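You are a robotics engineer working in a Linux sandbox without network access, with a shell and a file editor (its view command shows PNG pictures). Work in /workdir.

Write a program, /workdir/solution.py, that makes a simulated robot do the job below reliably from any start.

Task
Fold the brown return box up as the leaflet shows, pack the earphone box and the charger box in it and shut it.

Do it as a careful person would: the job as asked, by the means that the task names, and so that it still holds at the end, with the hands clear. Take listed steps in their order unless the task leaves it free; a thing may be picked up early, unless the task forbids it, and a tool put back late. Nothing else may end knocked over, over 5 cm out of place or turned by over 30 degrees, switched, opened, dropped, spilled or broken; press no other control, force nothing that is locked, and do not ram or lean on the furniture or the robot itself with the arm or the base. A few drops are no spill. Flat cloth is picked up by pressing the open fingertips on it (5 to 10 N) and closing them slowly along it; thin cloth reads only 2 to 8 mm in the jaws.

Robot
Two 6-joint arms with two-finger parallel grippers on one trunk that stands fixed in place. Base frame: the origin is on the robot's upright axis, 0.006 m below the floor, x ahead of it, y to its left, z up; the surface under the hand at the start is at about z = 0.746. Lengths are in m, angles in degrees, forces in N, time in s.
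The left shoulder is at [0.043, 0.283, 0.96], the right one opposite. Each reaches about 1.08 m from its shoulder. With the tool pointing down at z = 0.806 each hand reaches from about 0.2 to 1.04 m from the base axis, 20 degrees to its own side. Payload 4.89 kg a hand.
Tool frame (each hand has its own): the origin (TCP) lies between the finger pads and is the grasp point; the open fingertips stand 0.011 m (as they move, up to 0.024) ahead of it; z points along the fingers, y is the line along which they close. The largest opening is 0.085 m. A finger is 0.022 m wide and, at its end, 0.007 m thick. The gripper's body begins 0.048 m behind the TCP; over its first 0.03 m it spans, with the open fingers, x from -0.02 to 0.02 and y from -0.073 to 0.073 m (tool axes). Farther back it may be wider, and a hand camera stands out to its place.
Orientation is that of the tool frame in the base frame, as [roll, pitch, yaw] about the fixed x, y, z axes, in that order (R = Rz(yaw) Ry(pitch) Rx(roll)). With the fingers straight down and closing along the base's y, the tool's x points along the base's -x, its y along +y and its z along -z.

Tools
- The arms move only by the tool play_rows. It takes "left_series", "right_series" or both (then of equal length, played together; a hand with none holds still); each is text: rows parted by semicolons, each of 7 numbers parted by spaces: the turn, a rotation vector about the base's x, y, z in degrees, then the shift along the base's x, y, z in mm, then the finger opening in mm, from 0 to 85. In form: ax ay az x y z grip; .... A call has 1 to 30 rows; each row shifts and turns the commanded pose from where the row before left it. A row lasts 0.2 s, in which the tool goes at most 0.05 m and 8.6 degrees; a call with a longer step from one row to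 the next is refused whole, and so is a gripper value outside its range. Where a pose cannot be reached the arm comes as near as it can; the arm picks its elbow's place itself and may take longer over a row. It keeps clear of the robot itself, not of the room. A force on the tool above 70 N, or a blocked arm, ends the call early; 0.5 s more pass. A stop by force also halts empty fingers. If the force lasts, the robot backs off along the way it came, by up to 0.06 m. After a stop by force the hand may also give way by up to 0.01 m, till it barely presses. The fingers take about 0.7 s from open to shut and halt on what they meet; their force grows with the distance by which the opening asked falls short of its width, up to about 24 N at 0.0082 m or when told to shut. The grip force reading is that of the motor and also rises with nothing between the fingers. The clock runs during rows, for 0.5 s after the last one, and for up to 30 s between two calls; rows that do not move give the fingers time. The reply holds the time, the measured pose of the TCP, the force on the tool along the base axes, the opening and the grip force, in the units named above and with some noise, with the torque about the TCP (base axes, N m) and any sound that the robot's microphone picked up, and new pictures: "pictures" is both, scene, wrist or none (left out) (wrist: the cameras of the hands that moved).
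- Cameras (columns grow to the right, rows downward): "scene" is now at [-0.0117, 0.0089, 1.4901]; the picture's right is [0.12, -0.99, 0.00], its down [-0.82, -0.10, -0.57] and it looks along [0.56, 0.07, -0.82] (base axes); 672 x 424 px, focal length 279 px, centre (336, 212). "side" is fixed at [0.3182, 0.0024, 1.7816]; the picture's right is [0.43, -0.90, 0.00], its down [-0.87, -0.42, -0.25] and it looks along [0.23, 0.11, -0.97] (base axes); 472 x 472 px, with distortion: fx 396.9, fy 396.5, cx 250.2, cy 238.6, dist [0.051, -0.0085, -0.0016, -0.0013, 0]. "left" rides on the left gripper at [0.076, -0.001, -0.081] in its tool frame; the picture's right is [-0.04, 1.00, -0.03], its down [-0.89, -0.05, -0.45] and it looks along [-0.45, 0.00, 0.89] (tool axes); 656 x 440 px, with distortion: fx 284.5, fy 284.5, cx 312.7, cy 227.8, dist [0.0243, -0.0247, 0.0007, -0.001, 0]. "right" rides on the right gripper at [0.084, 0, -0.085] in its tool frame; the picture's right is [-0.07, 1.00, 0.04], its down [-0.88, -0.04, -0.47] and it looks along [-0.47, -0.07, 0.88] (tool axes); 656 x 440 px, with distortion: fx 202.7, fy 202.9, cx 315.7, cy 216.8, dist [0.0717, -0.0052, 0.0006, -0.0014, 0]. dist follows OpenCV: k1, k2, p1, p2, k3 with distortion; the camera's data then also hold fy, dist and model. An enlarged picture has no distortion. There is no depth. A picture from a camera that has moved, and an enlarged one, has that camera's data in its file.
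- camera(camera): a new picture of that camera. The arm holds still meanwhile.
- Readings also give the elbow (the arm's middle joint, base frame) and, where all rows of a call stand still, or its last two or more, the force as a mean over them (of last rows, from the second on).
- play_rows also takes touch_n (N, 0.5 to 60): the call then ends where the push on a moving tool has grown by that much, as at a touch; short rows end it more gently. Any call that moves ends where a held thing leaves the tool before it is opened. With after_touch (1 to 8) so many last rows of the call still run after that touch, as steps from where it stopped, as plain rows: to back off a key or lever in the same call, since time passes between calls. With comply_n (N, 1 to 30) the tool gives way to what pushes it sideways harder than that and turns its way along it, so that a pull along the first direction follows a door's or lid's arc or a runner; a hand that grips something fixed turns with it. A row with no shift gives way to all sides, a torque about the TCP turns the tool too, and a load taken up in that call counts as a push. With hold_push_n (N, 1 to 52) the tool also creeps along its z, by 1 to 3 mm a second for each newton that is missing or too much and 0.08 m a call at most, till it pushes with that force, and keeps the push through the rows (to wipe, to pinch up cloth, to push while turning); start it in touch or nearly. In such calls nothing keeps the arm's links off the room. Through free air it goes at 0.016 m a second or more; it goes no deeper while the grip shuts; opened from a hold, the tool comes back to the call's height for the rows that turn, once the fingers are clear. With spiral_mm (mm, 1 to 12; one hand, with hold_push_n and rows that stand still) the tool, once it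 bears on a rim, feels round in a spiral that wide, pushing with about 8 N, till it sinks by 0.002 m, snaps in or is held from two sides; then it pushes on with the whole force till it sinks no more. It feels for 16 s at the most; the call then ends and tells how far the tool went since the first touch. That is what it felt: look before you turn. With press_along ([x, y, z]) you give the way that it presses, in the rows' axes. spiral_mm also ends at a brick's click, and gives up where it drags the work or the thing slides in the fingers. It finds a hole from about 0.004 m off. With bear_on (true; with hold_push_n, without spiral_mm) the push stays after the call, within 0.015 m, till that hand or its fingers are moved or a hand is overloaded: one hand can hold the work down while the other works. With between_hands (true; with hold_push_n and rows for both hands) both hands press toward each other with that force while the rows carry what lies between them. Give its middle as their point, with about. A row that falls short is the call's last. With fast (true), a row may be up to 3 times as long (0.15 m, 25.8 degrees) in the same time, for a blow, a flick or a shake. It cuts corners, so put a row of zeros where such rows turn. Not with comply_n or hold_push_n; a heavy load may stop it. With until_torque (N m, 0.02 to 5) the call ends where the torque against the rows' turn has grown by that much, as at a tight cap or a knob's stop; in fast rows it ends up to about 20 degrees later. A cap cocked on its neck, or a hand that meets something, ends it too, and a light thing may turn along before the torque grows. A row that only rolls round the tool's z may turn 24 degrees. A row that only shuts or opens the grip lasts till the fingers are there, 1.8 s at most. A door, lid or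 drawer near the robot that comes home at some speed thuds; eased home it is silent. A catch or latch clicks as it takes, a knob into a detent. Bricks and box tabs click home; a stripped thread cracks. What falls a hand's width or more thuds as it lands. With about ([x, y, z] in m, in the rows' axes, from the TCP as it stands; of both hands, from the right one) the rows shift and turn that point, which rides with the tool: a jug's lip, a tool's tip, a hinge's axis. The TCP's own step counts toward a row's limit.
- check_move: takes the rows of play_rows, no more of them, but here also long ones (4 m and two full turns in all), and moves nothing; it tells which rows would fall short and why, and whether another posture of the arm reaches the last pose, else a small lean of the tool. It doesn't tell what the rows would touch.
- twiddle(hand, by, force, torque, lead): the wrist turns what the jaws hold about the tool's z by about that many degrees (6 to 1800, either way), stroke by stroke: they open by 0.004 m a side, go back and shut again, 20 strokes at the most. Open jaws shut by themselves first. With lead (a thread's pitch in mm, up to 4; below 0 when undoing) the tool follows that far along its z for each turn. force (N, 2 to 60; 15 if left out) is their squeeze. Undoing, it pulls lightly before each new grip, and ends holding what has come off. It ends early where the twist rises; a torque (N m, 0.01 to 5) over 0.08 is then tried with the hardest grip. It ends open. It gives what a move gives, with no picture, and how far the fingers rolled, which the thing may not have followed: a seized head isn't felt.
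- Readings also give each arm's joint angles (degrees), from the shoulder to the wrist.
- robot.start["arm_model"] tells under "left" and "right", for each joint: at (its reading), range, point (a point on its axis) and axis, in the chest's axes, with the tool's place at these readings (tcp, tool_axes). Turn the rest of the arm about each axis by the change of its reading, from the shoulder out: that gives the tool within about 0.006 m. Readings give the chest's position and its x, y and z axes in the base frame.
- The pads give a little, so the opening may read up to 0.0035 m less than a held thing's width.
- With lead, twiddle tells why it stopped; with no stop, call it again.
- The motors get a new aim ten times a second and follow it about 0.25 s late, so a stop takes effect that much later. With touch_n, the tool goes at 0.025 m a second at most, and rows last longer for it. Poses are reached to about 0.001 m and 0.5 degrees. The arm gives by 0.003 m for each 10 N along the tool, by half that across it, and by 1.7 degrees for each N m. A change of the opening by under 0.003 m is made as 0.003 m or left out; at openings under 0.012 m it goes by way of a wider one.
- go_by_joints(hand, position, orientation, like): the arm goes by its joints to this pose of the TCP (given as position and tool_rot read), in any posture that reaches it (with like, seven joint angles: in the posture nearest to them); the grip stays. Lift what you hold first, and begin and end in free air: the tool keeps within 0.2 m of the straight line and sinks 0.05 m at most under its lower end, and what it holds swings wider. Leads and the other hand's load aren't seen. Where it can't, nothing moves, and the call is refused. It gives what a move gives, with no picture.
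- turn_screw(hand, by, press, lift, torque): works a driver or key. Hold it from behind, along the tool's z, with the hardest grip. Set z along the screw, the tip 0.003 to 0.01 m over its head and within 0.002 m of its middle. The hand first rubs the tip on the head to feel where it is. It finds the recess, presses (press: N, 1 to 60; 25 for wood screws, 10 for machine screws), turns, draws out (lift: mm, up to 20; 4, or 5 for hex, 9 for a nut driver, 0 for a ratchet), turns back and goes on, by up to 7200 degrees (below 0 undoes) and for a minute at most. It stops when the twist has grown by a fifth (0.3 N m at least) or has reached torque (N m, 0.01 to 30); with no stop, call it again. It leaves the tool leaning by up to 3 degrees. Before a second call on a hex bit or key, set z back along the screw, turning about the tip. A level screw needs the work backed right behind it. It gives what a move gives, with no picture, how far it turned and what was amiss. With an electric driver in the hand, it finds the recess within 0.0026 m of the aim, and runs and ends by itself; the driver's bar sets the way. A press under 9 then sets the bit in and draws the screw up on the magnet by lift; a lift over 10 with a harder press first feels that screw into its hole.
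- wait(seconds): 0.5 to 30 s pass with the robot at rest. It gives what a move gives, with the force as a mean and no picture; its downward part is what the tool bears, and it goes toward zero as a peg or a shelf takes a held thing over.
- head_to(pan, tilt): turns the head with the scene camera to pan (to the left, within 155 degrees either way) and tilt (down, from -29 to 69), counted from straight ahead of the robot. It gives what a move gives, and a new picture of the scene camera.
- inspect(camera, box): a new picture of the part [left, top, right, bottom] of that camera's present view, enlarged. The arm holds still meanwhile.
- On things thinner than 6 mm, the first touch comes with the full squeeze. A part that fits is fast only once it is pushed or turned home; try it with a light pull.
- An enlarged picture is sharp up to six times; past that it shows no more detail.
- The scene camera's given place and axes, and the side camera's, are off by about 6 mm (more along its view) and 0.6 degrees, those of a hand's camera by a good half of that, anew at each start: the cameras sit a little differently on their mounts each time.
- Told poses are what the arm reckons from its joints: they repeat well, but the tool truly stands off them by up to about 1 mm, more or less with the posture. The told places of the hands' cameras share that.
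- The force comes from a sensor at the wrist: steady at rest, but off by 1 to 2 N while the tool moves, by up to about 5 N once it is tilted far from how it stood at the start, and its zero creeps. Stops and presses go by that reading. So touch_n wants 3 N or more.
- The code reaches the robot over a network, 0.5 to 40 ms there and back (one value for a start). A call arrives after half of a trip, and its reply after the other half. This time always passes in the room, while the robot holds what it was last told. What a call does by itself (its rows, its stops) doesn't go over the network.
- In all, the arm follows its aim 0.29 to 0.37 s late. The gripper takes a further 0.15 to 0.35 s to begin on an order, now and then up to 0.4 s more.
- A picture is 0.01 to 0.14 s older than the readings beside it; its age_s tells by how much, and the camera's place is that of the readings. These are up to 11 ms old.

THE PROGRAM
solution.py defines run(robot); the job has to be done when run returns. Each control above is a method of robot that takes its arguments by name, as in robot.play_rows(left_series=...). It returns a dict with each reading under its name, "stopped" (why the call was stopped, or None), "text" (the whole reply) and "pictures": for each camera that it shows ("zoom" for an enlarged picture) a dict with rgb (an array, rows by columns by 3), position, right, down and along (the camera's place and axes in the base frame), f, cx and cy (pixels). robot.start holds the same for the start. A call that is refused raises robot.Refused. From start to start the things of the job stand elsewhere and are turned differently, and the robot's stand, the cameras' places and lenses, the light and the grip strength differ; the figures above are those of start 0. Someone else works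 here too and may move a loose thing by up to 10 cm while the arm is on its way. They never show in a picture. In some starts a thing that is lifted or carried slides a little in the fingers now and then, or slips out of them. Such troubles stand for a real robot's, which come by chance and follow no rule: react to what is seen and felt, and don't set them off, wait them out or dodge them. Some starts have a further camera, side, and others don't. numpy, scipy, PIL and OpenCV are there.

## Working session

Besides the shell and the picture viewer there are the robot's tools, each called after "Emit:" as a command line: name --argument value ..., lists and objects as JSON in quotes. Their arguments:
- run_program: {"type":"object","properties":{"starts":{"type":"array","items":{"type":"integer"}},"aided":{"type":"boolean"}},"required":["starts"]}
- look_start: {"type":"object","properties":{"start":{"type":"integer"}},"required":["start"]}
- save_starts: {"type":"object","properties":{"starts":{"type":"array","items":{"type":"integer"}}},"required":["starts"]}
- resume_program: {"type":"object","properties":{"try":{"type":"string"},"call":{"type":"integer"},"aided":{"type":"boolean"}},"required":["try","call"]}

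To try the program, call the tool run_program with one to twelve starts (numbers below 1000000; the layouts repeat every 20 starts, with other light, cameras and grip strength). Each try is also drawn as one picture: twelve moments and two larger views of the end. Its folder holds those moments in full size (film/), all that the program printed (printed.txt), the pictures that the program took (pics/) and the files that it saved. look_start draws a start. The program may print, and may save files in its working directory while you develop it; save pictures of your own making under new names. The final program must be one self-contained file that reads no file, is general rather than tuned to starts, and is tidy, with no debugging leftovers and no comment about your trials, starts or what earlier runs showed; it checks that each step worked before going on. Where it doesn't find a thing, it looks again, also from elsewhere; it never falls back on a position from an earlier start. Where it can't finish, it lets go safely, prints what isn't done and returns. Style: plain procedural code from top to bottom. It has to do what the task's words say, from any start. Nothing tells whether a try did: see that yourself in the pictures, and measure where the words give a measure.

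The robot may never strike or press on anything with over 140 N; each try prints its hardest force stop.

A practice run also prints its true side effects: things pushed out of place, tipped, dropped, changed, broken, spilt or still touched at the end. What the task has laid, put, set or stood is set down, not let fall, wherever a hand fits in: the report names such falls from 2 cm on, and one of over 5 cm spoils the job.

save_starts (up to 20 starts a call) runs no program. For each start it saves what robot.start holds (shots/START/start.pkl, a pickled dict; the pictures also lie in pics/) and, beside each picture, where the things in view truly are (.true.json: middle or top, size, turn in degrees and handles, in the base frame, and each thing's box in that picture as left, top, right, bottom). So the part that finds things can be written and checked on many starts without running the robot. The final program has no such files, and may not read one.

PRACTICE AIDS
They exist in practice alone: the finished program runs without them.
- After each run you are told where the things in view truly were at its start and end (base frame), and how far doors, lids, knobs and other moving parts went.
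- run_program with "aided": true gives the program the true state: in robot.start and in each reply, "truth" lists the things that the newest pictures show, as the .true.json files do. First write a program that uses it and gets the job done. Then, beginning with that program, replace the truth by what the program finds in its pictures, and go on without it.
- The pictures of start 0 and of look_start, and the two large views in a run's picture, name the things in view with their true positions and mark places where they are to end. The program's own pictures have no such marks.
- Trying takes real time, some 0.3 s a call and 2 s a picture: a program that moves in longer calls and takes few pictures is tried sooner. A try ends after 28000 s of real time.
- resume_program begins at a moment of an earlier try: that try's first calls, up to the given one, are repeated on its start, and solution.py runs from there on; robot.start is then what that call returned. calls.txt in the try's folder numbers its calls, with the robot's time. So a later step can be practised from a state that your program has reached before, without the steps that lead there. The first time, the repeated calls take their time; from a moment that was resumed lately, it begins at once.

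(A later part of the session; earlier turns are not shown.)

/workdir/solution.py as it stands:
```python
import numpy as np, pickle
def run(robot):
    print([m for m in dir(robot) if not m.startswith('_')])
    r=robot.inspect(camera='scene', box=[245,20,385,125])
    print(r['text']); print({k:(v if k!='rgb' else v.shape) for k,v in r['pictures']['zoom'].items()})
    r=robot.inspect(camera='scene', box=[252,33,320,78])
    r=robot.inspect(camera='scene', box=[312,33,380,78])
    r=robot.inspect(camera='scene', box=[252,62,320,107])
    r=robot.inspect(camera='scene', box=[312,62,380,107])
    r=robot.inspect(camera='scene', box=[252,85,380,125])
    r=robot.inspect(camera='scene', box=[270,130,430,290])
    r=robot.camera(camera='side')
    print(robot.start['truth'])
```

View /workdir/runs/002_start6/pics/001_zoom.png

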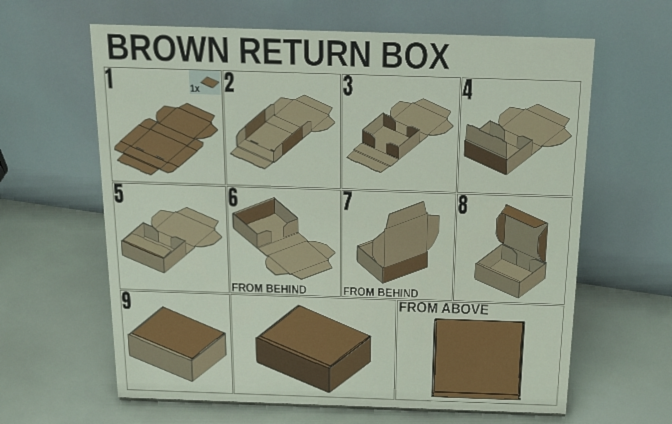

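View /workdir/runs/002_start6/pics/007_zoom.png

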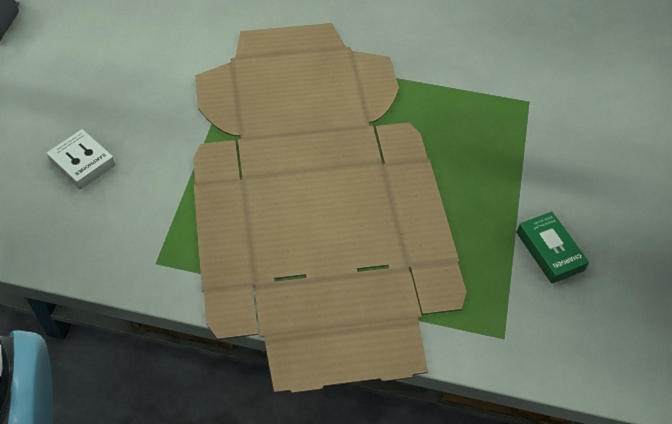

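View /workdir/runs/002_start6/film.png

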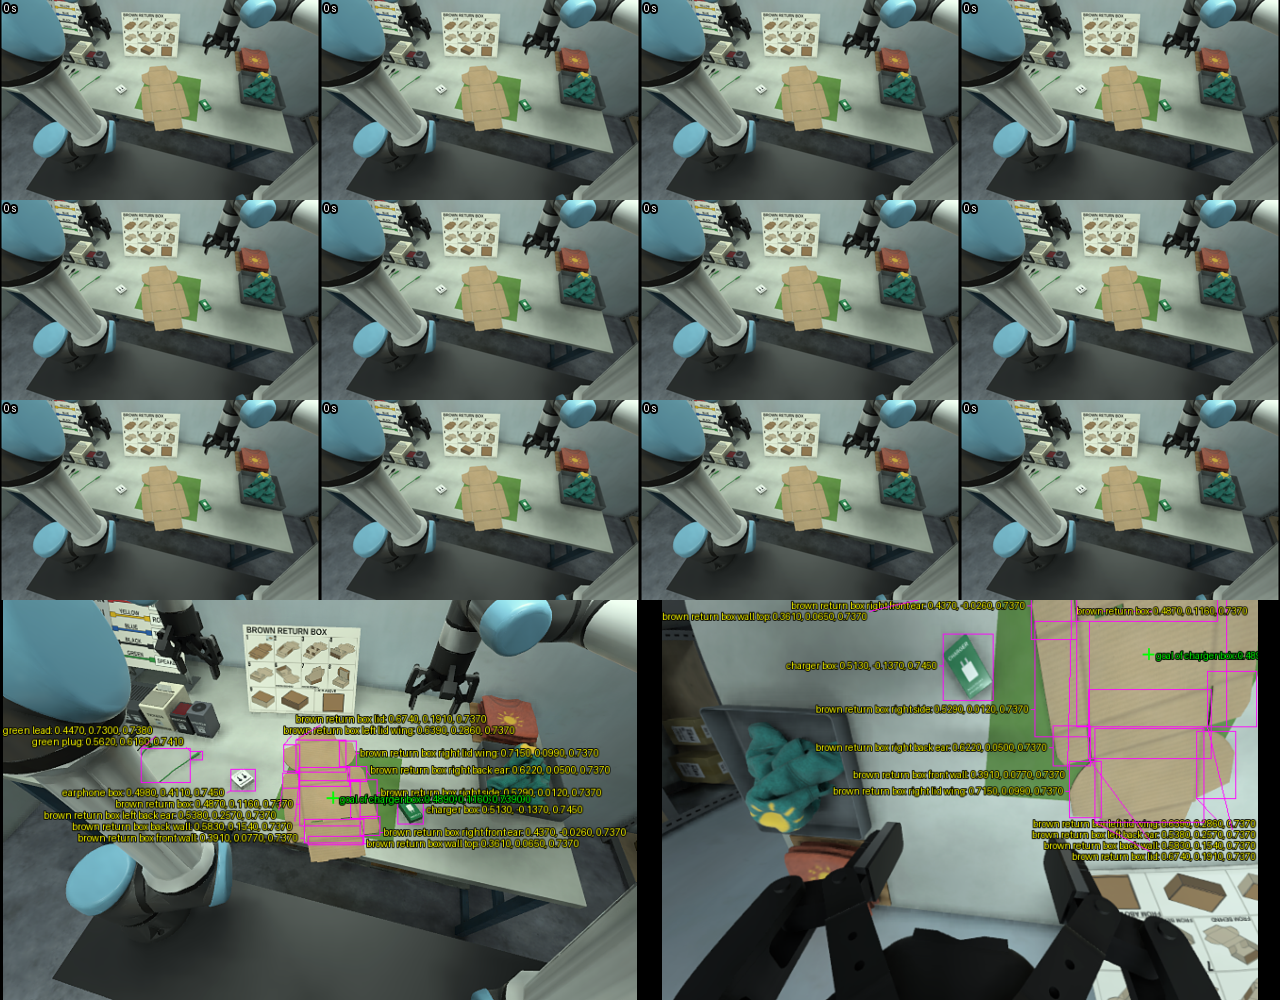

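```bash
cd /workdir; python3 -c "
import cv2,numpy as np
I=[cv2.imread(f'runs/002_start6/pics/00{i}_zoom.png') for i in range(2,7)]
print([i.shape for i in I])
cv2.imwrite('tmp/leaf.png',np.vstack([np.hstack(I[:2]),np.hstack(I[2:4])]))
"
```

```text
[(424, 672, 3), (424, 672, 3), (424, 672, 3), (424, 672, 3), (424, 672, 3)]
```

View /workdir/tmp/leaf.png

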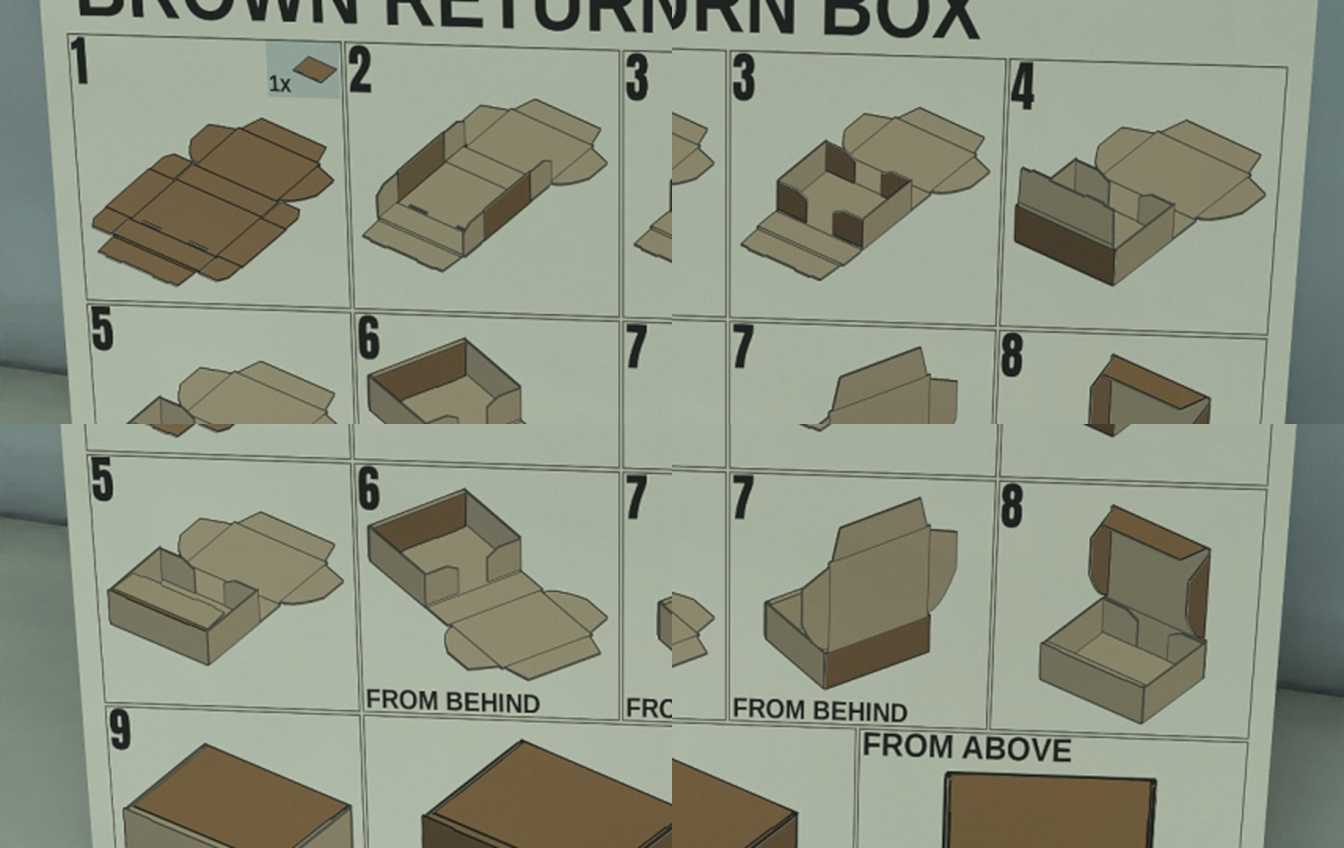

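```bash
cd /workdir
cat > dev/dims.py <<'E'
import json,glob,pickle,numpy as np,cv2
np.set_printoptions(suppress=True,precision=1,linewidth=200)
def truth(s):
    T={}
    for f in glob.glob(f'/workdir/shots/{s}/pics/*.true.json'):
        for t in json.load(open(f))['things']: T[t['name'].replace('brown return box','').strip()]=t
    return T
if __name__=='__main__':
  for s in range(20):
    T=truth(s); b=T['']; c=np.array(b['centre'])
    P=np.array([T[k]['pivot'] for k in ['lid flap','lid','back wall','front wall','wall top','inner wall'] if k in T]+[T[k]['centre'] for k in ['lid flap','lid','back wall','front wall','wall top','inner wall',''] if k in T])[:,:2]
    u=np.linalg.svd(P-P.mean(0))[2][0]; u*=np.sign(u[0]); v=np.array([-u[1],u[0]])
    L=lambda p:(np.array([u,v])@(np.array(p)-c)[:2]*1000)
    g=lambda k,f,i: L(T[k][f] if f!='handles' else T[k][f][0])[i] if k in T else np.nan
    print(s,b['size'][:2],T['inside']['size'],'yaw %.1f'%np.degrees(np.arctan2(u[1],u[0])),np.array([g(k,'pivot',0) for k in ['inner wall','wall top','front wall','back wall','lid','lid flap','left front ear','left back ear']]),np.array([g(k,'pivot',1) for k in ['left side','left lid wing','left front ear']]),np.array([g('left side','centre',1),g('left lid wing','centre',1),g('lid flap','centre',0),g('inner wall','centre',0),g('left front ear','centre',0),g('left back ear','centre',0)]))
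    if s in(1,):
        for k,t in T.items():
            if 'pivot' in t: print('   ',k,L(t['centre']),L(t['pivot']),L(t['handles'][0]) if 'handles' in t else '')
E
python3 dev/dims.py
```

```text
0 [0.157, 0.151] [0.13, 0.114] yaw 33.1 [-139.5 -132.9  -75.2   76.6  133.7  274.6    nan   73.2] [78.2 74.2  nan] [ 107.1   95.9  299.3 -168.4    nan  102.4]
1 [0.185, 0.145] [0.158, 0.109] yaw -16.2 [-135.4 -129.1  -72.8   72.8    nan    nan  -70.5   69. ] [ 92.4  87.8 121.2] [ 120.6  109.5    nan -162.4 -101.3   98.4]
    left front ear [-101.3  119.5] [-70.5 121.2] [-125.1  108.4]
    left side [ -0.6 120.6] [-0.8 92.4] 
    left back ear [ 98.4 120.2] [ 69. 121.] [120.5 108.8]
    front wall [-101.    -0.1] [-72.8  -0.3] 
    wall top [-132.3    0.2] [-129.1    0.1] 
    inner wall [-162.4   -0.2] [-135.4    0.3] [-182.3    0.3]
    right back ear [  98.1 -119.4] [  69.3 -120.5] [ 120.8 -114.9]
    right side [  -0.6 -119.9] [ -0.2 -92.7] 
    back wall [100.   -0.2] [72.8  0.3] 
    right front ear [-100.6 -119.8] [ -70.  -121.3] [-124.8 -115.3]
    right lid wing [ 199.2 -108.9] [195.9 -86.9] [ 212.4 -125.8]
    left lid wing [198.3 109.5] [195.3  87.8] [211.7 128. ]
2 [0.184, 0.146] [0.157, 0.109] yaw -10.6 [   nan -127.1  -72.2   73.3  128.3    nan    nan    nan] [91.6  nan  nan] [119.1   nan   nan   nan   nan   nan]
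3 [0.186, 0.156] [0.159, 0.119] yaw -28.1 [  nan   nan   nan  78.3 133.8 280.1 -74.4  75.5] [ 93.1  88.8 122.4] [ 121.7  110.4  303.8    nan -105.7  104.1]
4 [0.19, 0.141] [0.163, 0.104] yaw 9.4 [-127.7 -120.7  -71.    69.9    nan    nan  -67.3   66.5] [ 94.4  91.1 120.5] [ 119.7  109.8    nan -153.1  -99.9   94.8]
5 [0.178, 0.146] [0.151, 0.109] yaw 2.8 [   nan -125.1  -73.1   73.1  125.1  260.3  -69.4   69.8] [ 89.1  84.6 115.6] [115.2 104.5 282.3   nan -99.5  98.8]
6 [0.166, 0.149] [0.14, 0.112] yaw 22.0 [   nan -131.8  -74.8   74.5  131.5    nan    nan   71.3] [ nan 78.4  nan] [  nan 100.7   nan   nan   nan 100.1]
7 [0.161, 0.139] [0.135, 0.102] yaw 3.8 [  nan   nan   nan  69.1 120.3 249.5 -66.1  66.2] [ 80.2  75.9 106.6] [106.2  94.8 270.6   nan -94.2  94.2]
8 [0.177, 0.157] [0.15, 0.12] yaw -34.5 [-143.7 -137.3  -79.1   78.5  136.7  284.   -75.8   75.1] [ 88.5   nan 119. ] [ 117.9    nan  309.3 -172.5 -105.5  104.5]
9 [0.181, 0.141] [0.154, 0.104] yaw -25.8 [  nan   nan   nan  70.7 123.9 255.4 -67.2  67.4] [ 91.2  86.3 118.6] [117.6 106.4 277.3   nan -97.6  96.5]
10 [0.166, 0.154] [0.139, 0.117] yaw 16.9 [  nan   nan   nan  77.2 129.4 273.7   nan  73.9] [83.5 78.8  nan] [109.5  97.8 294.8   nan   nan 103.1]
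11 [0.168, 0.145] [0.142, 0.108] yaw -27.2 [  nan   nan   nan  72.9 127.  262.1 -69.7  69.3] [ 84.1  79.7 111.4] [111.4 100.3 284.4   nan -98.3  98.9]
12 [0.184, 0.146] [0.158, 0.109] yaw -20.8 [   nan -127.6  -72.8   72.8  128.2  263.9  -69.6   69.7] [ 92.1  88.2 121.2] [ 120.   108.9  286.8    nan -100.3   98.8]
13 [0.173, 0.136] [0.146, 0.099] yaw 32.3 [  nan   nan   nan  68.8 116.  241.4   nan  64.8] [ nan 81.6  nan] [  nan  99.7 261.6   nan   nan  92.6]
14 [0.163, 0.156] [0.136, 0.119] yaw -19.3 [  nan   nan   nan  78.4 134.7 280.8   nan  74.5] [81.6 77.   nan] [110.4  98.6 305.2   nan   nan 104.5]
15 [0.168, 0.154] [0.142, 0.117] yaw -4.4 [  nan   nan -77.2  77.2 133.4 277.8 -72.8  74.6] [ 84.3   nan 112.8] [ 112.4    nan  300.9    nan -101.9  103.7]
16 [0.191, 0.149] [0.164, 0.112] yaw -25.2 [-136.9 -130.2  -75.2   73.8  129.3  267.5  -71.8   70.9] [ 95.8   nan 124.3] [ 123.5    nan  290.8 -163.7 -103.5  100. ]
17 [0.188, 0.146] [0.162, 0.109] yaw -34.3 [  nan   nan   nan  72.7 123.1 259.1 -70.1   nan] [ 94.3  89.7 120.5] [ 119.5  108.6  280.7    nan -102.     nan]
18 [0.173, 0.133] [0.147, 0.096] yaw 32.4 [-121.5 -115.1  -66.6   66.9    nan    nan    nan   63.5] [ nan 81.8  nan] [   nan  100.4    nan -146.2    nan   90.4]
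19 [0.163, 0.156] [0.136, 0.119] yaw -12.1 [  nan   nan   nan  78.6 130.8   nan -74.5  74.7] [ 81.8  77.7 108.8] [ 108.5   97.9    nan    nan -103.   104.6]
```

```bash
cd /workdir; cat > dev/ortho.py <<'E'
import json,sys,numpy as np,cv2
def load(p):
    d=json.load(open(p[:-4]+'.json')); d={k:(np.array(v) if isinstance(v,list) else v) for k,v in d.items()}; d['rgb']=cv2.imread(p)[:,:,::-1].copy(); return d
def project(pic,P):
    d=P-pic['position']; z=d@pic['along']; x=d@pic['right']/z; y=d@pic['down']/z
    if 'dist' in pic:
        k1,k2,p1,p2,k3=pic['dist']; r=x*x+y*y; g=1+k1*r+k2*r*r+k3*r**3
        x,y=x*g+2*p1*x*y+p2*(r+2*x*x),y*g+p1*(r+2*y*y)+2*p2*x*y
    return np.stack([pic['f']*x+pic['cx'],pic.get('fy',pic['f'])*y+pic['cy']],-1)
if __name__=='__main__':
    pic=load('runs/002_start6/pics/007_zoom.png')
    c=np.array([0.487,0.116,0.739]); a=np.radians(22); u=np.array([np.cos(a),np.sin(a),0]); v=np.array([-u[1],u[0],0])
    U,V=np.meshgrid(np.arange(-220,350,.4),np.arange(170,-170,-.4))
    P=c+U[...,None]*u/1000+V[...,None]*v/1000
    q=project(pic,P).astype(np.float32)
    im=cv2.remap(pic['rgb'],q[...,0],q[...,1],cv2.INTER_CUBIC)[:,:,::-1].copy()
    for x in range(-200,350,50):
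        cv2.line(im,(int((x+220)/.4),0),(int((x+220)/.4),20),(0,0,255)); cv2.putText(im,str(x),(int((x+220)/.4),32),0,.5,(0,0,255))
    for x in range(-150,170,50):
        cv2.line(im,(0,int((170-x)/.4)),(20,int((170-x)/.4)),(0,0,255)); cv2.putText(im,str(x),(22,int((170-x)/.4)),0,.5,(0,0,255))
    cv2.imwrite('tmp/o.png',im)
E
python3 dev/ortho.py
```

```text
(no output)
```

View /workdir/tmp/o.png

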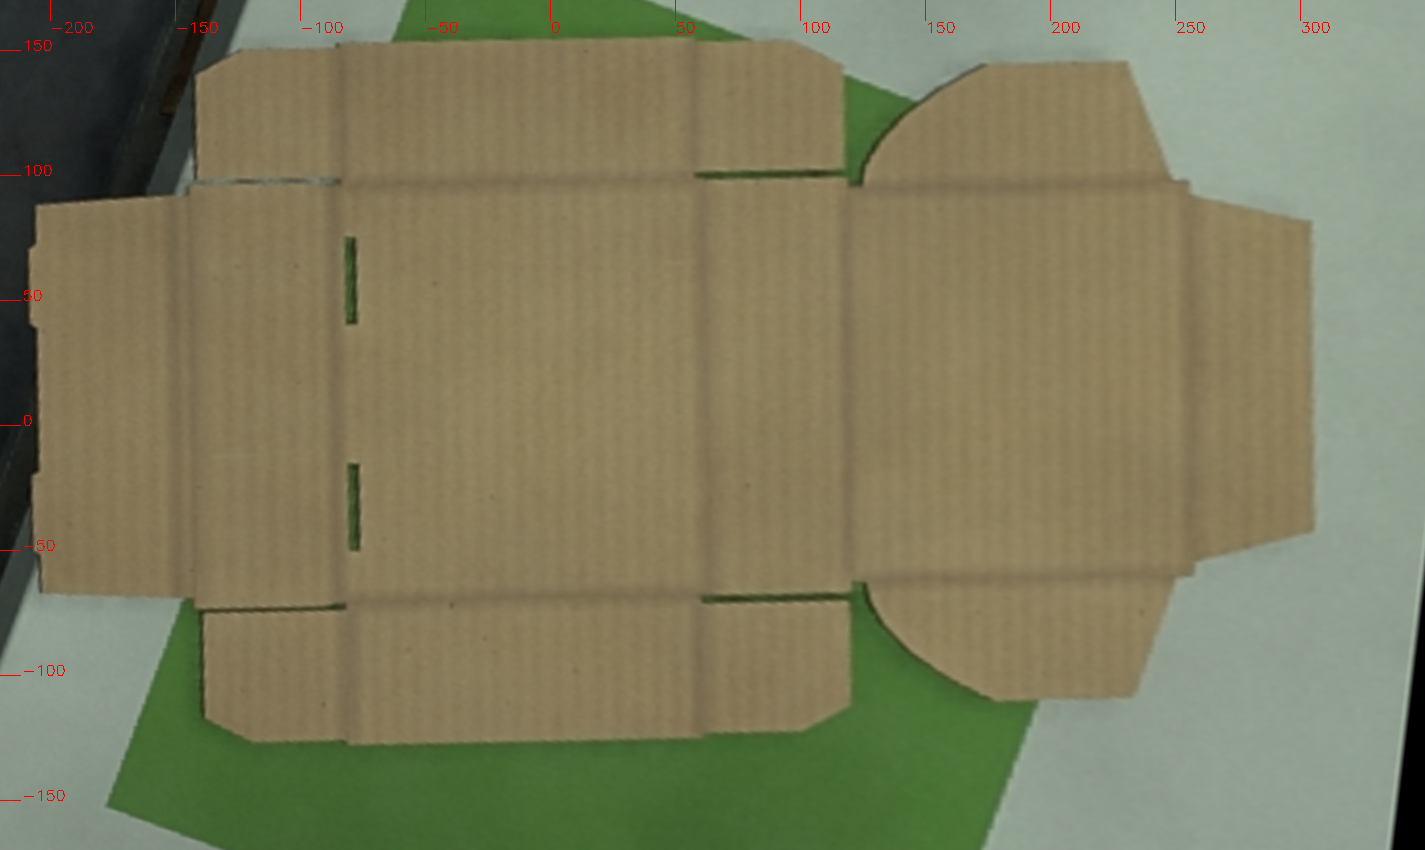

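```bash
cd /workdir; pip list 2>/dev/null | head -40
cat > dev/lib0.py <<'E'
import numpy as np, cv2, pickle
from scipy.spatial.transform import Rotation as Rot
np.set_printoptions(suppress=True,precision=1,linewidth=200)
HANDS=('left','right')
aim={}; now={}
def note(reply):
    now.update({k:v for k,v in reply.items() if k!='pictures'}); return reply
def measured(h):
    return (np.array(now[h+'_position'])*1000, Rot.from_euler('xyz',now[h+'_tool_rot'],degrees=True).as_matrix())
def sync(h): aim[h]=measured(h)+(aim[h][2] if h in aim else min(85,now[h+'_grip_width']*1000),)
def reach(g): return 24-57.5*(0.995-np.sqrt(1-((g/2-5.7)/57.5)**2))
def between(a,b,t):
    w=Rot.from_matrix(b[1]@a[1].T).as_rotvec()
    return (a[0]+(b[0]-a[0])*t, Rot.from_rotvec(w*t).as_matrix()@a[1], a[2]+(b[2]-a[2])*t)
def play(robot,paths,step=45,turn=8,**opt):
    n=max(len(p) for p in paths.values()); last={h:aim[h] for h in paths}; rows={h:[] for h in paths}
    for i in range(n):
        nxt={h:p[min(i,len(p)-1)] for h,p in paths.items()}
        k=int(max(max(np.linalg.norm(nxt[h][0]-last[h][0])/step,np.degrees(Rot.from_matrix(nxt[h][1]@last[h][1].T).magnitude())/turn) for h in paths))+1
        for h in paths: rows[h]+=[between(last[h],nxt[h],(j+1)/k) for j in range(k)]
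        last=nxt
    for i in range(0,len(next(iter(rows.values()))),30):
        args={}
        for h in rows:
            t=[]
            for q in rows[h][i:i+30]:
                w=Rot.from_matrix(q[1]@aim[h][1].T).as_rotvec(degrees=True)
                t.append(' '.join('%.3f'%x for x in (*w,*(q[0]-aim[h][0]),q[2]))); aim[h]=q
            args[h+'_series']='; '.join(t)
        r=note(robot.play_rows(**args,**opt))
        if r['stopped']:
            for h in rows: sync(h)
            print('   stopped:',r['stopped']); break
    return r
def show(tag,hs=HANDS):
    print(tag,'t=%.1f'%now['t'],*[f"| {h[0]} {measured(h)[0]} err {measured(h)[0]-aim[h][0]} F {now[h+'_force']} w {now[h+'_grip_width']*1000:.1f}" for h in hs])
TR={}
def truth(robot,cam='side',tag=''):
    r=robot.camera(camera=cam)
    T={t['name'].replace('brown return box','').strip():t for t in r['truth']}; TR.update(T)
    print('  T',tag,(T['']['centre'],T['']['yaw'],T['']['tilt']) if '' in T else None,{''.join(w[0] for w in k.split()):t['now'] for k,t in T.items() if 'now' in t and abs(t['now'])>0.4})
    return T
def down(yaw=0):
    return Rot.from_euler('z',yaw,degrees=True).as_matrix()@np.diag([-1.,1,-1])
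def tip(p,R,g): return (np.array(p,float)-R[:,2]*reach(g),R,g)
def begin(robot):
    note(robot.start)
    for h in HANDS: sync(h)
E
cat > dev/e1.py <<'E'
def run(robot):
    begin(robot)
    c=np.array([469,-73,740.5]); yaw=2.8; W,D,H=178,146,52
    B=Rot.from_euler('z',yaw,degrees=True).as_matrix(); P=lambda u,v,z:c+B@np.array([u,v,z])
    R=down(yaw)
    play(robot,{'left':[tip(P(0,W/2+H+70,15),R,85)],'right':[tip(P(0,-50,15),R,0)]}); show('above')
    for g in (85,60,30,0):
        play(robot,{'left':[tip(P(0,W/2+H+70,18),R,g)]*4+[tip(P(0,W/2+H+70,6),R,g)]})
        r=play(robot,{'left':[tip(P(0,W/2+H+70,-10),R,g)]},step=1,touch_n=3); show('touch %d'%g,['left'])
    print(r['text'])
    play(robot,{'left':[tip(P(0,W/2+H+20,5),R,0)]})
    r=play(robot,{'right':[tip(P(0,-50,-10),R,0)]},step=5,touch_n=3); show('touch base')
    play(robot,{'right':[aim['right']]*3}); show('still')
    p=aim['right']; play(robot,{'right':[(p[0]-[0,0,3],p[1],0)]*3}); show('press3')
    play(robot,{'right':[aim['right']]*3}); show('still')
    r=play(robot,{'left':[tip(P(0,W/2+H+20,-10),R,0)]},step=1,touch_n=3); show('touch')
    z=measured('left')[0][2]-24-c[2]+0.5
    play(robot,{'left':[tip(P(0,W/2+H+12,z),R,0)]*3}); show('near')
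    for d in (9,8,7,6,5.5):
        play(robot,{'left':[tip(P(0,W/2+H+d,z),R,0)]*3}); show('in %g'%d)
    for a in (5,10,20,30,40):
        s=np.radians(a)
        play(robot,{'left':[tip(P(0,W/2+(H-1.5)*np.cos(s)+7,z+(H-1.5)*np.sin(s)),R,0)]*3},step=2); show('arc %g'%a); truth(robot)
    for a in (50,60,70,80,90):
        s=np.radians(a)
        play(robot,{'left':[tip(P(0,W/2+(H-12)*np.cos(s)+7+1.5,z+(H-12)*np.sin(s)),R,0)]*3},step=3); show('arc %g'%a); truth(robot)
    play(robot,{'left':[tip(P(0,W/2+H+20,40),R,0)]*3},step=5); truth(robot,tag='released')
    note(robot.wait(seconds=10)); truth(robot,tag='10 s later')
    for a in (110,130,150):
        s=np.radians(a)
        play(robot,{'left':[tip(P(0,W/2+H+20,20),R,0),tip(P(0,W/2+25,20),R,0)]+[tip(P(0,W/2+(H-12)*np.cos(s)+7+1.5,z+2+(H-12)*np.sin(s)),R,0) for s in np.radians([*range(90,a+1,10),a,a])],step=5); show('arc %g'%a); truth(robot)
        robot.inspect(camera='scene',box=[270,130,450,290])
        play(robot,{'left':[tip(P(0,W/2,45),R,0),tip(P(0,W/2+H+20,40),R,0)],step=5) if 0 else play(robot,{'left':[tip(P(0,W/2,45),R,0),tip(P(0,W/2+H+20,40),R,0)]},step=5); truth(robot,tag='released')
        note(robot.wait(seconds=10)); truth(robot,tag='10 s later')
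E
python3 - <<'E'
s=open('/workdir/dev/e1.py').read()
s=s.replace("np.radians([*range(90,a+1,10),a,a])],step=5)","np.radians([*range(90,a+1,10),a,a])]},step=5)")
s=s.replace("play(robot,{'left':[tip(P(0,W/2,45),R,0),tip(P(0,W/2+H+20,40),R,0)],step=5) if 0 else ","")
open('/workdir/dev/e1.py','w').write(s)
E
cat dev/lib0.py dev/e1.py > solution.py; python3 -m py_compile solution.py
```

```text
(no output)
```

Emit:
run_program --starts '[5]' --aided true

```text
start 5: the program ran to its end; ended at 135 s after 68 calls; force stops 0; side effects: return box is still touched; picture: runs/003_start5/film.png
truly, at the start (base frame, m): brown return box middle [0.469, -0.073, 0.742], turned -87.0 degrees; earphone box middle [0.548, 0.208, 0.75], turned -99.0 degrees; brown return box inside top [0.471, -0.073, 0.744], turned -87.0 degrees; charger box middle [0.449, -0.266, 0.749], turned -137.0 degrees; brown return box left back ear middle [0.562, 0.047, 0.742], turned to 0.0 degrees (shut 90.0, open 0.0); brown return box left side middle [0.463, 0.042, 0.742], turned to -0.0 degrees (shut 90.0, open 0.0); brown return box left lid wing middle [0.66, 0.041, 0.742], turned to 0.0 degrees (shut 90.0, open 0.0); brown return box back wall middle [0.568, -0.068, 0.742], turned to -0.0 degrees (shut 90.0, open 0.0); brown return box left front ear middle [0.364, 0.037, 0.742], turned to -0.0 degrees (shut 90.0, open 0.0); brown return box lid middle [0.662, -0.063, 0.742], turned to 0.0 degrees (shut 90.0, open 0.0); teal t-shirt middle [0.634, -0.639, 0.781], its own corners (two of the hem, then the upper outer ends) [[0.623, -0.604, 0.747], [0.609, -0.628, 0.747], [0.65, -0.713, 0.746], [0.57, -0.538, 0.746]], the middle of its top edge [0.665, -0.586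, 0.748], 19% lying open; returns basket middle [0.63, -0.633, 0.764], turned -92.0 degrees; brown return box front wall middle [0.37, -0.078, 0.742], turned to -0.0 degrees (shut 90.0, open 0.0); brown return box lid flap middle [0.751, -0.059, 0.742], turned to 0.0 degrees (shut 90.0, open 0.0); brown return box wall top middle [0.341, -0.079, 0.742], turned to -0.0 degrees (shut 90.0, open 0.0); brown return box right back ear middle [0.573, -0.183, 0.742], turned to 0.0 degrees (shut 90.0, open 0.0)
truly, at the end (base frame, m): brown return box middle [0.469, -0.074, 0.742], turned -87.0 degrees; earphone box middle [0.548, 0.208, 0.75], turned -99.0 degrees; brown return box inside top [0.471, -0.074, 0.744], turned -87.0 degrees; charger box middle [0.449, -0.266, 0.749], turned -137.0 degrees; brown return box right side middle [0.475, -0.189, 0.742], turned to -0.0 degrees (shut 90.0, open 0.0); brown return box left side middle [0.463, 0.041, 0.742], turned to -0.0 degrees (shut 90.0, open 0.0); brown return box front wall middle [0.37, -0.079, 0.742], turned to -0.0 degrees (shut 90.0, open 0.0); brown return box back wall middle [0.568, -0.069, 0.742], turned to -0.0 degrees (shut 90.0, open 0.0); brown return box right front ear middle [0.376, -0.194, 0.742], turned to 0.0 degrees (shut 90.0, open 0.0); brown return box right back ear middle [0.574, -0.184, 0.742], turned to -0.0 degrees (shut 90.0, open 0.0); brown return box left back ear middle [0.562, 0.046, 0.742], turned to -0.0 degrees (shut 90.0, open 0.0); brown return box left front ear middle [0.364, 0.036, 0.742], turned to -0.0 degrees (shut 90.0, open 0.0); brown return box wall top middle [0.341, -0.081, 0.742], turned to -0.0 degrees (shut 90.0, open 0.0); brown return box inner wall middle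 [0.312, -0.082, 0.742], turned to 0.0 degrees (shut 90.0, open 0.0); brown return box lid middle [0.662, -0.064, 0.742], turned to 0.0 degrees (shut 90.0, open 0.0); brown return box right lid wing middle [0.671, -0.168, 0.742], turned to 0.0 degrees (shut 90.0, open 0.0)
truly, parts that move: brown return box left back ear turns from 90 (shut) to 0 (open) degrees: 0 at the start, 0 to 0 on the way, -0 at the end; brown return box left side turns from 90 (shut) to 0 (open) degrees: -0 at the start, -0 to -0 on the way, -0 at the end; brown return box left lid wing turns from 90 (shut) to 0 (open) degrees: 0 at the start, 0 to 0 on the way, 0 at the end; brown return box back wall turns from 90 (shut) to 0 (open) degrees: -0 at the start, -0 to -0 on the way, -0 at the end; brown return box left front ear turns from 90 (shut) to 0 (open) degrees: -0 at the start, -0 to -0 on the way, -0 at the end; brown return box lid turns from 90 (shut) to 0 (open) degrees: 0 at the start, 0 to 0 on the way, 0 at the end; brown return box front wall turns from 90 (shut) to 0 (open) degrees: -0 at the start, -0 to -0 on the way, -0 at the end; brown return box lid flap turns from 90 (shut) to 0 (open) degrees: 0 at the start, 0 to 0 on the way, 0 at the end
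471.3 -123.3  767.5] err [0.  0.1 3. ] F [0.0, -0.7, 0.8] w 0.0
  T  ([0.469, -0.074, 0.742], -87.0, 0) {}
arc 30 t=42.4 | l [462.   66.3 790.5] err [-0.2 -0.3 -0.1] F [-0.6, 0.1, 0.1] w 0.0 | r [ 471.3 -123.3  767.5] err [0.  0.1 3. ] F [0.2, -0.5, 0.5] w 0.0
  T  ([0.469, -0.074, 0.742], -87.0, 0) {}
arc 40 t=44.5 | l [461.6  61.2 798. ] err [-0.8 -0.3  0.2] F [-0.7, -0.7, -1.0] w 0.0 | r [ 471.3 -123.3  767.5] err [0.  0.1 3. ] F [0.1, -0.5, 0.9] w 0.0
  T  ([0.469, -0.074, 0.742], -87.0, 0) {}
arc 50 t=46.3 | l [462.5  49.9 796.4] err [-0.5 -0.2  0.5] F [0.0, -0.6, 0.6] w 0.0 | r [ 471.3 -123.3  767.5] err [0.  0.1 3. ] F [0.0, -0.6, 0.7] w 0.0
  T  ([0.469, -0.074, 0.742], -87.0, 0) {}
arc 60 t=48.0 | l [463.2  43.9 799.4] err [-0.1 -0.5 -0.5] F [-0.1, -0.2, -0.2] w 0.0 | r [ 471.3 -123.3  767.5] err [0.  0.1 3. ] F [0.2, -0.3, 1.0] w 0.0
  T  ([0.469, -0.074, 0.742], -87.0, 0) {}
arc 70 t=49.7 | l [463.2  37.7 802.2] err [-0.4 -0.3 -0.7] F [-0.2, 0.4, 0.6] w 0.0 | r [ 471.3 -123.3  767.5] err [0.  0.1 3. ] F [0.1, -0.4, 0.9] w 0.0
  T  ([0.469, -0.074, 0.742], -87.0, 0) {}
arc 80 t=51.4 | l [462.9  31.2 804.8] err [-1.  -0.1  0.1] F [1.0, -0.6, 0.1] w 0.0 | r [ 471.3 -123.3  767.5] err [0.  0.1 3. ] F [0.2, -0.4, 0.8] w 0.0
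  T  ([0.469, -0.074, 0.742], -87.0, 0) {}
arc 90 t=53.1 | l [464.1  24.4 805.2] err [-0.1  0.  -0.1] F [0.4, 0.1, -1.0] w 0.0 | r [ 471.3 -123.3  767.5] err [0.  0.1 3. ] F [0.2, -0.3, 0.9] w 0.0
  T  ([0.469, -0.074, 0.742], -87.0, 0) {}
  T released ([0.469, -0.074, 0.742], -87.0, 0) {}
  T 10 s later ([0.469, -0.074, 0.742], -87.0, 0) {}
arc 110 t=73.4 | l [465.2  10.9 804.2] err [ 0.3  0.2 -0.7] F [0.4, 0.1, 0.5] w 0.0 | r [ 471.3 -123.3  767.5] err [0.  0.1 3. ] F [0.0, -0.3, 0.8] w 0.0
  T  ([0.469, -0.074, 0.742], -87.0, 0) {}
  T released ([0.469, -0.074, 0.742], -87.0, 0) {}
  T 10 s later ([0.469, -0.074, 0.742], -87.0, 0) {}
arc 130 t=95.7 | l [465.5  -1.  797.4] err [ 0.   0.3 -0.5] F [0.1, 0.3, 0.7] w 0.0 | r [ 471.3 -123.3  767.5] err [0.  0.1 3. ] F [-0.3, -0.3, 0.9] w 0.0
  T  ([0.469, -0.074, 0.742], -87.0, 0) {}
  T released ([0.469, -0.074, 0.742], -87.0, 0) {}
  T 10 s later ([0.469, -0.074, 0.742], -87.0, 0) {}
arc 150 t=119.2 | l [465.2 -10.6 787.9] err [-0.7 -0.4  0.6] F [-0.1, 0.9, 0.2] w 0.0 | r [ 471.3 -123.3  767.5] err [0.  0.1 3. ] F [0.0, -0.6, 1.0] w 0.0
  T  ([0.469, -0.074, 0.742], -87.0, 0) {}
  T released ([0.469, -0.074, 0.742], -87.0, 0) {}
  T 10 s later ([0.469, -0.074, 0.742], -87.0, 0) {}
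```

```bash
cd /workdir; head -48 runs/003_start5/printed.txt
```

```text
above t=2.9 | l [459.2 138.2 766.4] err [ 0.5  0.5 -0.1] F [0.1, -0.6, 0.5] w 85.1 | r [ 471.1 -122.9  780.5] err [-0.3  0.   1. ] F [0.5, -0.5, 0.1] w 0.0
   stopped: stopped in row 8 (left hand): the force on the tool changed by as much as was asked; the commanded pose now lies on the row's line, as far along as the tool got
touch 85 t=6.8 | l [459.4 138.2 752. ] err [0. 0. 0.] F [0.1, -1.0, -0.1] w 85.1
   stopped: stopped in row 10 (left hand): the force on the tool changed by as much as was asked; the commanded pose now lies on the row's line, as far along as the tool got
touch 60 t=10.9 | l [458.8 138.  759.7] err [0. 0. 0.] F [0.0, -0.4, 0.4] w 60.5
   stopped: stopped in row 9 (left hand): the force on the tool changed by as much as was asked; the commanded pose now lies on the row's line, as far along as the tool got
touch 30 t=14.8 | l [458.9 137.  764.6] err [0. 0. 0.] F [0.4, -0.2, 0.2] w 30.4
   stopped: stopped in row 8 (left hand): the force on the tool changed by as much as was asked; the commanded pose now lies on the row's line, as far along as the tool got
touch 0 t=18.7 | l [458.4 137.9 764.8] err [0. 0. 0.] F [-0.5, 0.1, -0.7] w 0.0
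t: 18.7
left_position: [0.4584, 0.1379, 0.7648]
left_tool_rot: [-180.0, 0.1, -177.5]
left_force: [-0.5, 0.1, -0.7]
left_torque: [-0.02, -0.08, 0.01]
left_grip_width: 0.0
left_grip_force: 17.7
left_joint angles: [19.4, 24.3, 0.0, 126.0, 150.4, 90.0, 21.9]
left_elbow: [0.2231, 0.355, 1.3473]
right_position: [0.4712, -0.1232, 0.7806]
right_tool_rot: [179.9, 0.0, -177.3]
right_force: [0.5, -0.1, 0.2]
right_torque: [0.03, 0.05, 0.01]
right_grip_width: 0.0
right_grip_force: 20.4
right_joint angles: [20.5, 23.8, 0.0, 122.6, 146.4, 90.0, 17.7]
right_elbow: [0.218, -0.353, 1.349]
left joints allow a turn about the tool's z of: [190.0, -150.0]
chest position: [0.0, -0.0001, 0.96]
chest axes: [[1.0, 0.0, 0.0], [0.0, 1.0, 0.0], [0.0, 0.0, 1.0]]
head pan, tilt: [-0.8, 56.3]
stopped in row 8 (left hand): the force on the tool changed by as much as was asked; the commanded pose now lies on the row's line, as far along as the tool got
   stopped: stopped in row 5 (right hand): the force on the tool changed by as much as was asked; the commanded pose now lies on the row's line, as far along as the tool got
touch base t=21.4 | l [461.   88.  769.5] err [-0.1  0.2 -0. ] F [-0.1, -0.3, -0.5] w 0.0 | r [ 471.3 -123.4  767.5] err [0. 0. 0.] F [0.5, -0.2, 0.9] w 0.0
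still t=22.6 | l [461.   88.  769.5] err [-0.1  0.2 -0. ] F [0.1, -0.2, -0.2] w 0.0 | r [ 471.2 -123.4  767.6] err [-0.1  0.   0.1] F [0.5, -0.2, 0.9] w 0.0
press3 t=23.9 | l [460.9  88.  769.6] err [-0.2  0.2  0.1] F [0.2, -0.2, -0.7] w 0.0 | r [ 471.2 -123.4  767.4] err [-0.1  0.   2.9] F [-1.4, -1.2, 7.9] w 0.0
still t=25.2 | l [460.9  88.  769.6] err [-0.2  0.2  0.1] F [0.1, -0.1, -0.5] w 0.0 | r [ 471.3 -123.3  767.4] err [0.  0.1 2.9] F [-1.3, -1.2, 7.6] w 0.0
   stopped: stopped in row 8 (left hand): the force on the tool changed by as much as was asked; the commanded pose now lies on the row's line, as far along as the tool got
touch t=27.2 | l [460.5  88.1 764.8] err [0. 0. 0.] F [-0.1, 0.4, 1.3] w 0.0 | r [ 471.3 -123.3  767.5] err [0.  0.1 3. ] F [0.6, -0.3, 0.9] w 0.0
near t=28.5 | l [461.7  79.8 764.7] err [ 0.2 -0.  -0.6] F [-0.5, 0.0, -0.6] w 0.0 | r [ 471.3 -123.3  767.5] err [0.  0.1 3. ] F [0.2, -0.2, 0.9] w 0.0
in 9 t=29.7 | l [461.7  76.8 765. ] err [ 0.  -0.  -0.3] F [-0.7, -0.1, -0.1] w 0.0 | r [ 471.3 -123.3  767.5] err [0.  0.1 3. ] F [0.2, -0.3, 0.9] w 0.0
in 8 t=31.0 | l [461.8  75.7 765.2] err [ 0.1 -0.1 -0.1] F [-0.5, 0.2, 0.1] w 0.0 | r [ 471.3 -123.3  767.5] err [0.  0.1 3. ] F [0.2, -0.5, 0.8] w 0.0
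in 7 t=32.3 | l [461.7  74.7 765. ] err [-0.1 -0.1 -0.3] F [-0.2, 0.3, 0.4] w 0.0 | r [ 471.3 -123.3  767.5] err [0.  0.1 3. ] F [0.1, -0.6, 0.7] w 0.0
in 6 t=33.6 | l [461.7  73.8 765.2] err [-0.1 -0.  -0.1] F [-0.7, 0.9, 0.4] w 0.0 | r [ 471.3 -123.4  767.5] err [0. 0. 3.] F [0.3, -0.7, 0.8] w 0.0
in 5.5 t=34.8 | l [461.7  73.8 765.2] err [-0.1  0.5 -0.1] F [-0.9, 0.8, 0.4] w 0.0 | r [ 471.3 -123.4  767.5] err [0. 0. 3.] F [0.3, -0.7, 0.9] w 0.0
arc 5 t=36.5 | l [461.9  72.9 770.1] err [ 0.  -0.2  0.4] F [-0.8, -0.5, -0.2] w 0.0 | r [ 471.3 -123.3  767.5] err [0.  0.1 3. ] F [0.3, -0.6, 0.9] w 0.0
  T  ([0.469, -0.074, 0.742], -87.0, 0) {}
arc 10 t=38.2 | l [461.8  71.9 774. ] err [-0.1 -0.7 -0.1] F [-0.5, -1.0, -0.7] w 0.0 | r [ 471.3 -123.3  767.5] err [0.  0.1 3. ] F [0.1, -0.6, 0.8] w 0.0
  T  ([0.469, -0.074, 0.742], -87.0, 0) {}
```

```bash
cd /workdir; python3 - <<'E'
s=open('/workdir/dev/e1.py').read()
a=s.index("    for g in (85"); b=s.index("    play(robot,{'left':[tip(P(0,W/2+H+20,5)")
s=s[:a]+s[b:]
s=s.replace("""    p=aim['right']; play(robot,{'right':[(p[0]-[0,0,3],p[1],0)]*3}); show('press3')
    play(robot,{'right':[aim['right']]*3}); show('still')
""","""    r=play(robot,{'right':[aim['right']]*5},hold_push_n=15,bear_on=True); show('bear'); print(r['text'].split('\\n')[-1])
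""")
open('/workdir/dev/e1.py','w').write(s)
s=open('/workdir/dev/lib0.py').read()
s=s.replace("print('   stopped:',r['stopped'])","print('   stopped:',r['stopped'][:90])")
open('/workdir/dev/lib0.py','w').write(s)
E
cat dev/lib0.py dev/e1.py > solution.py; python3 -m py_compile solution.py
```

```text
(no output)
```

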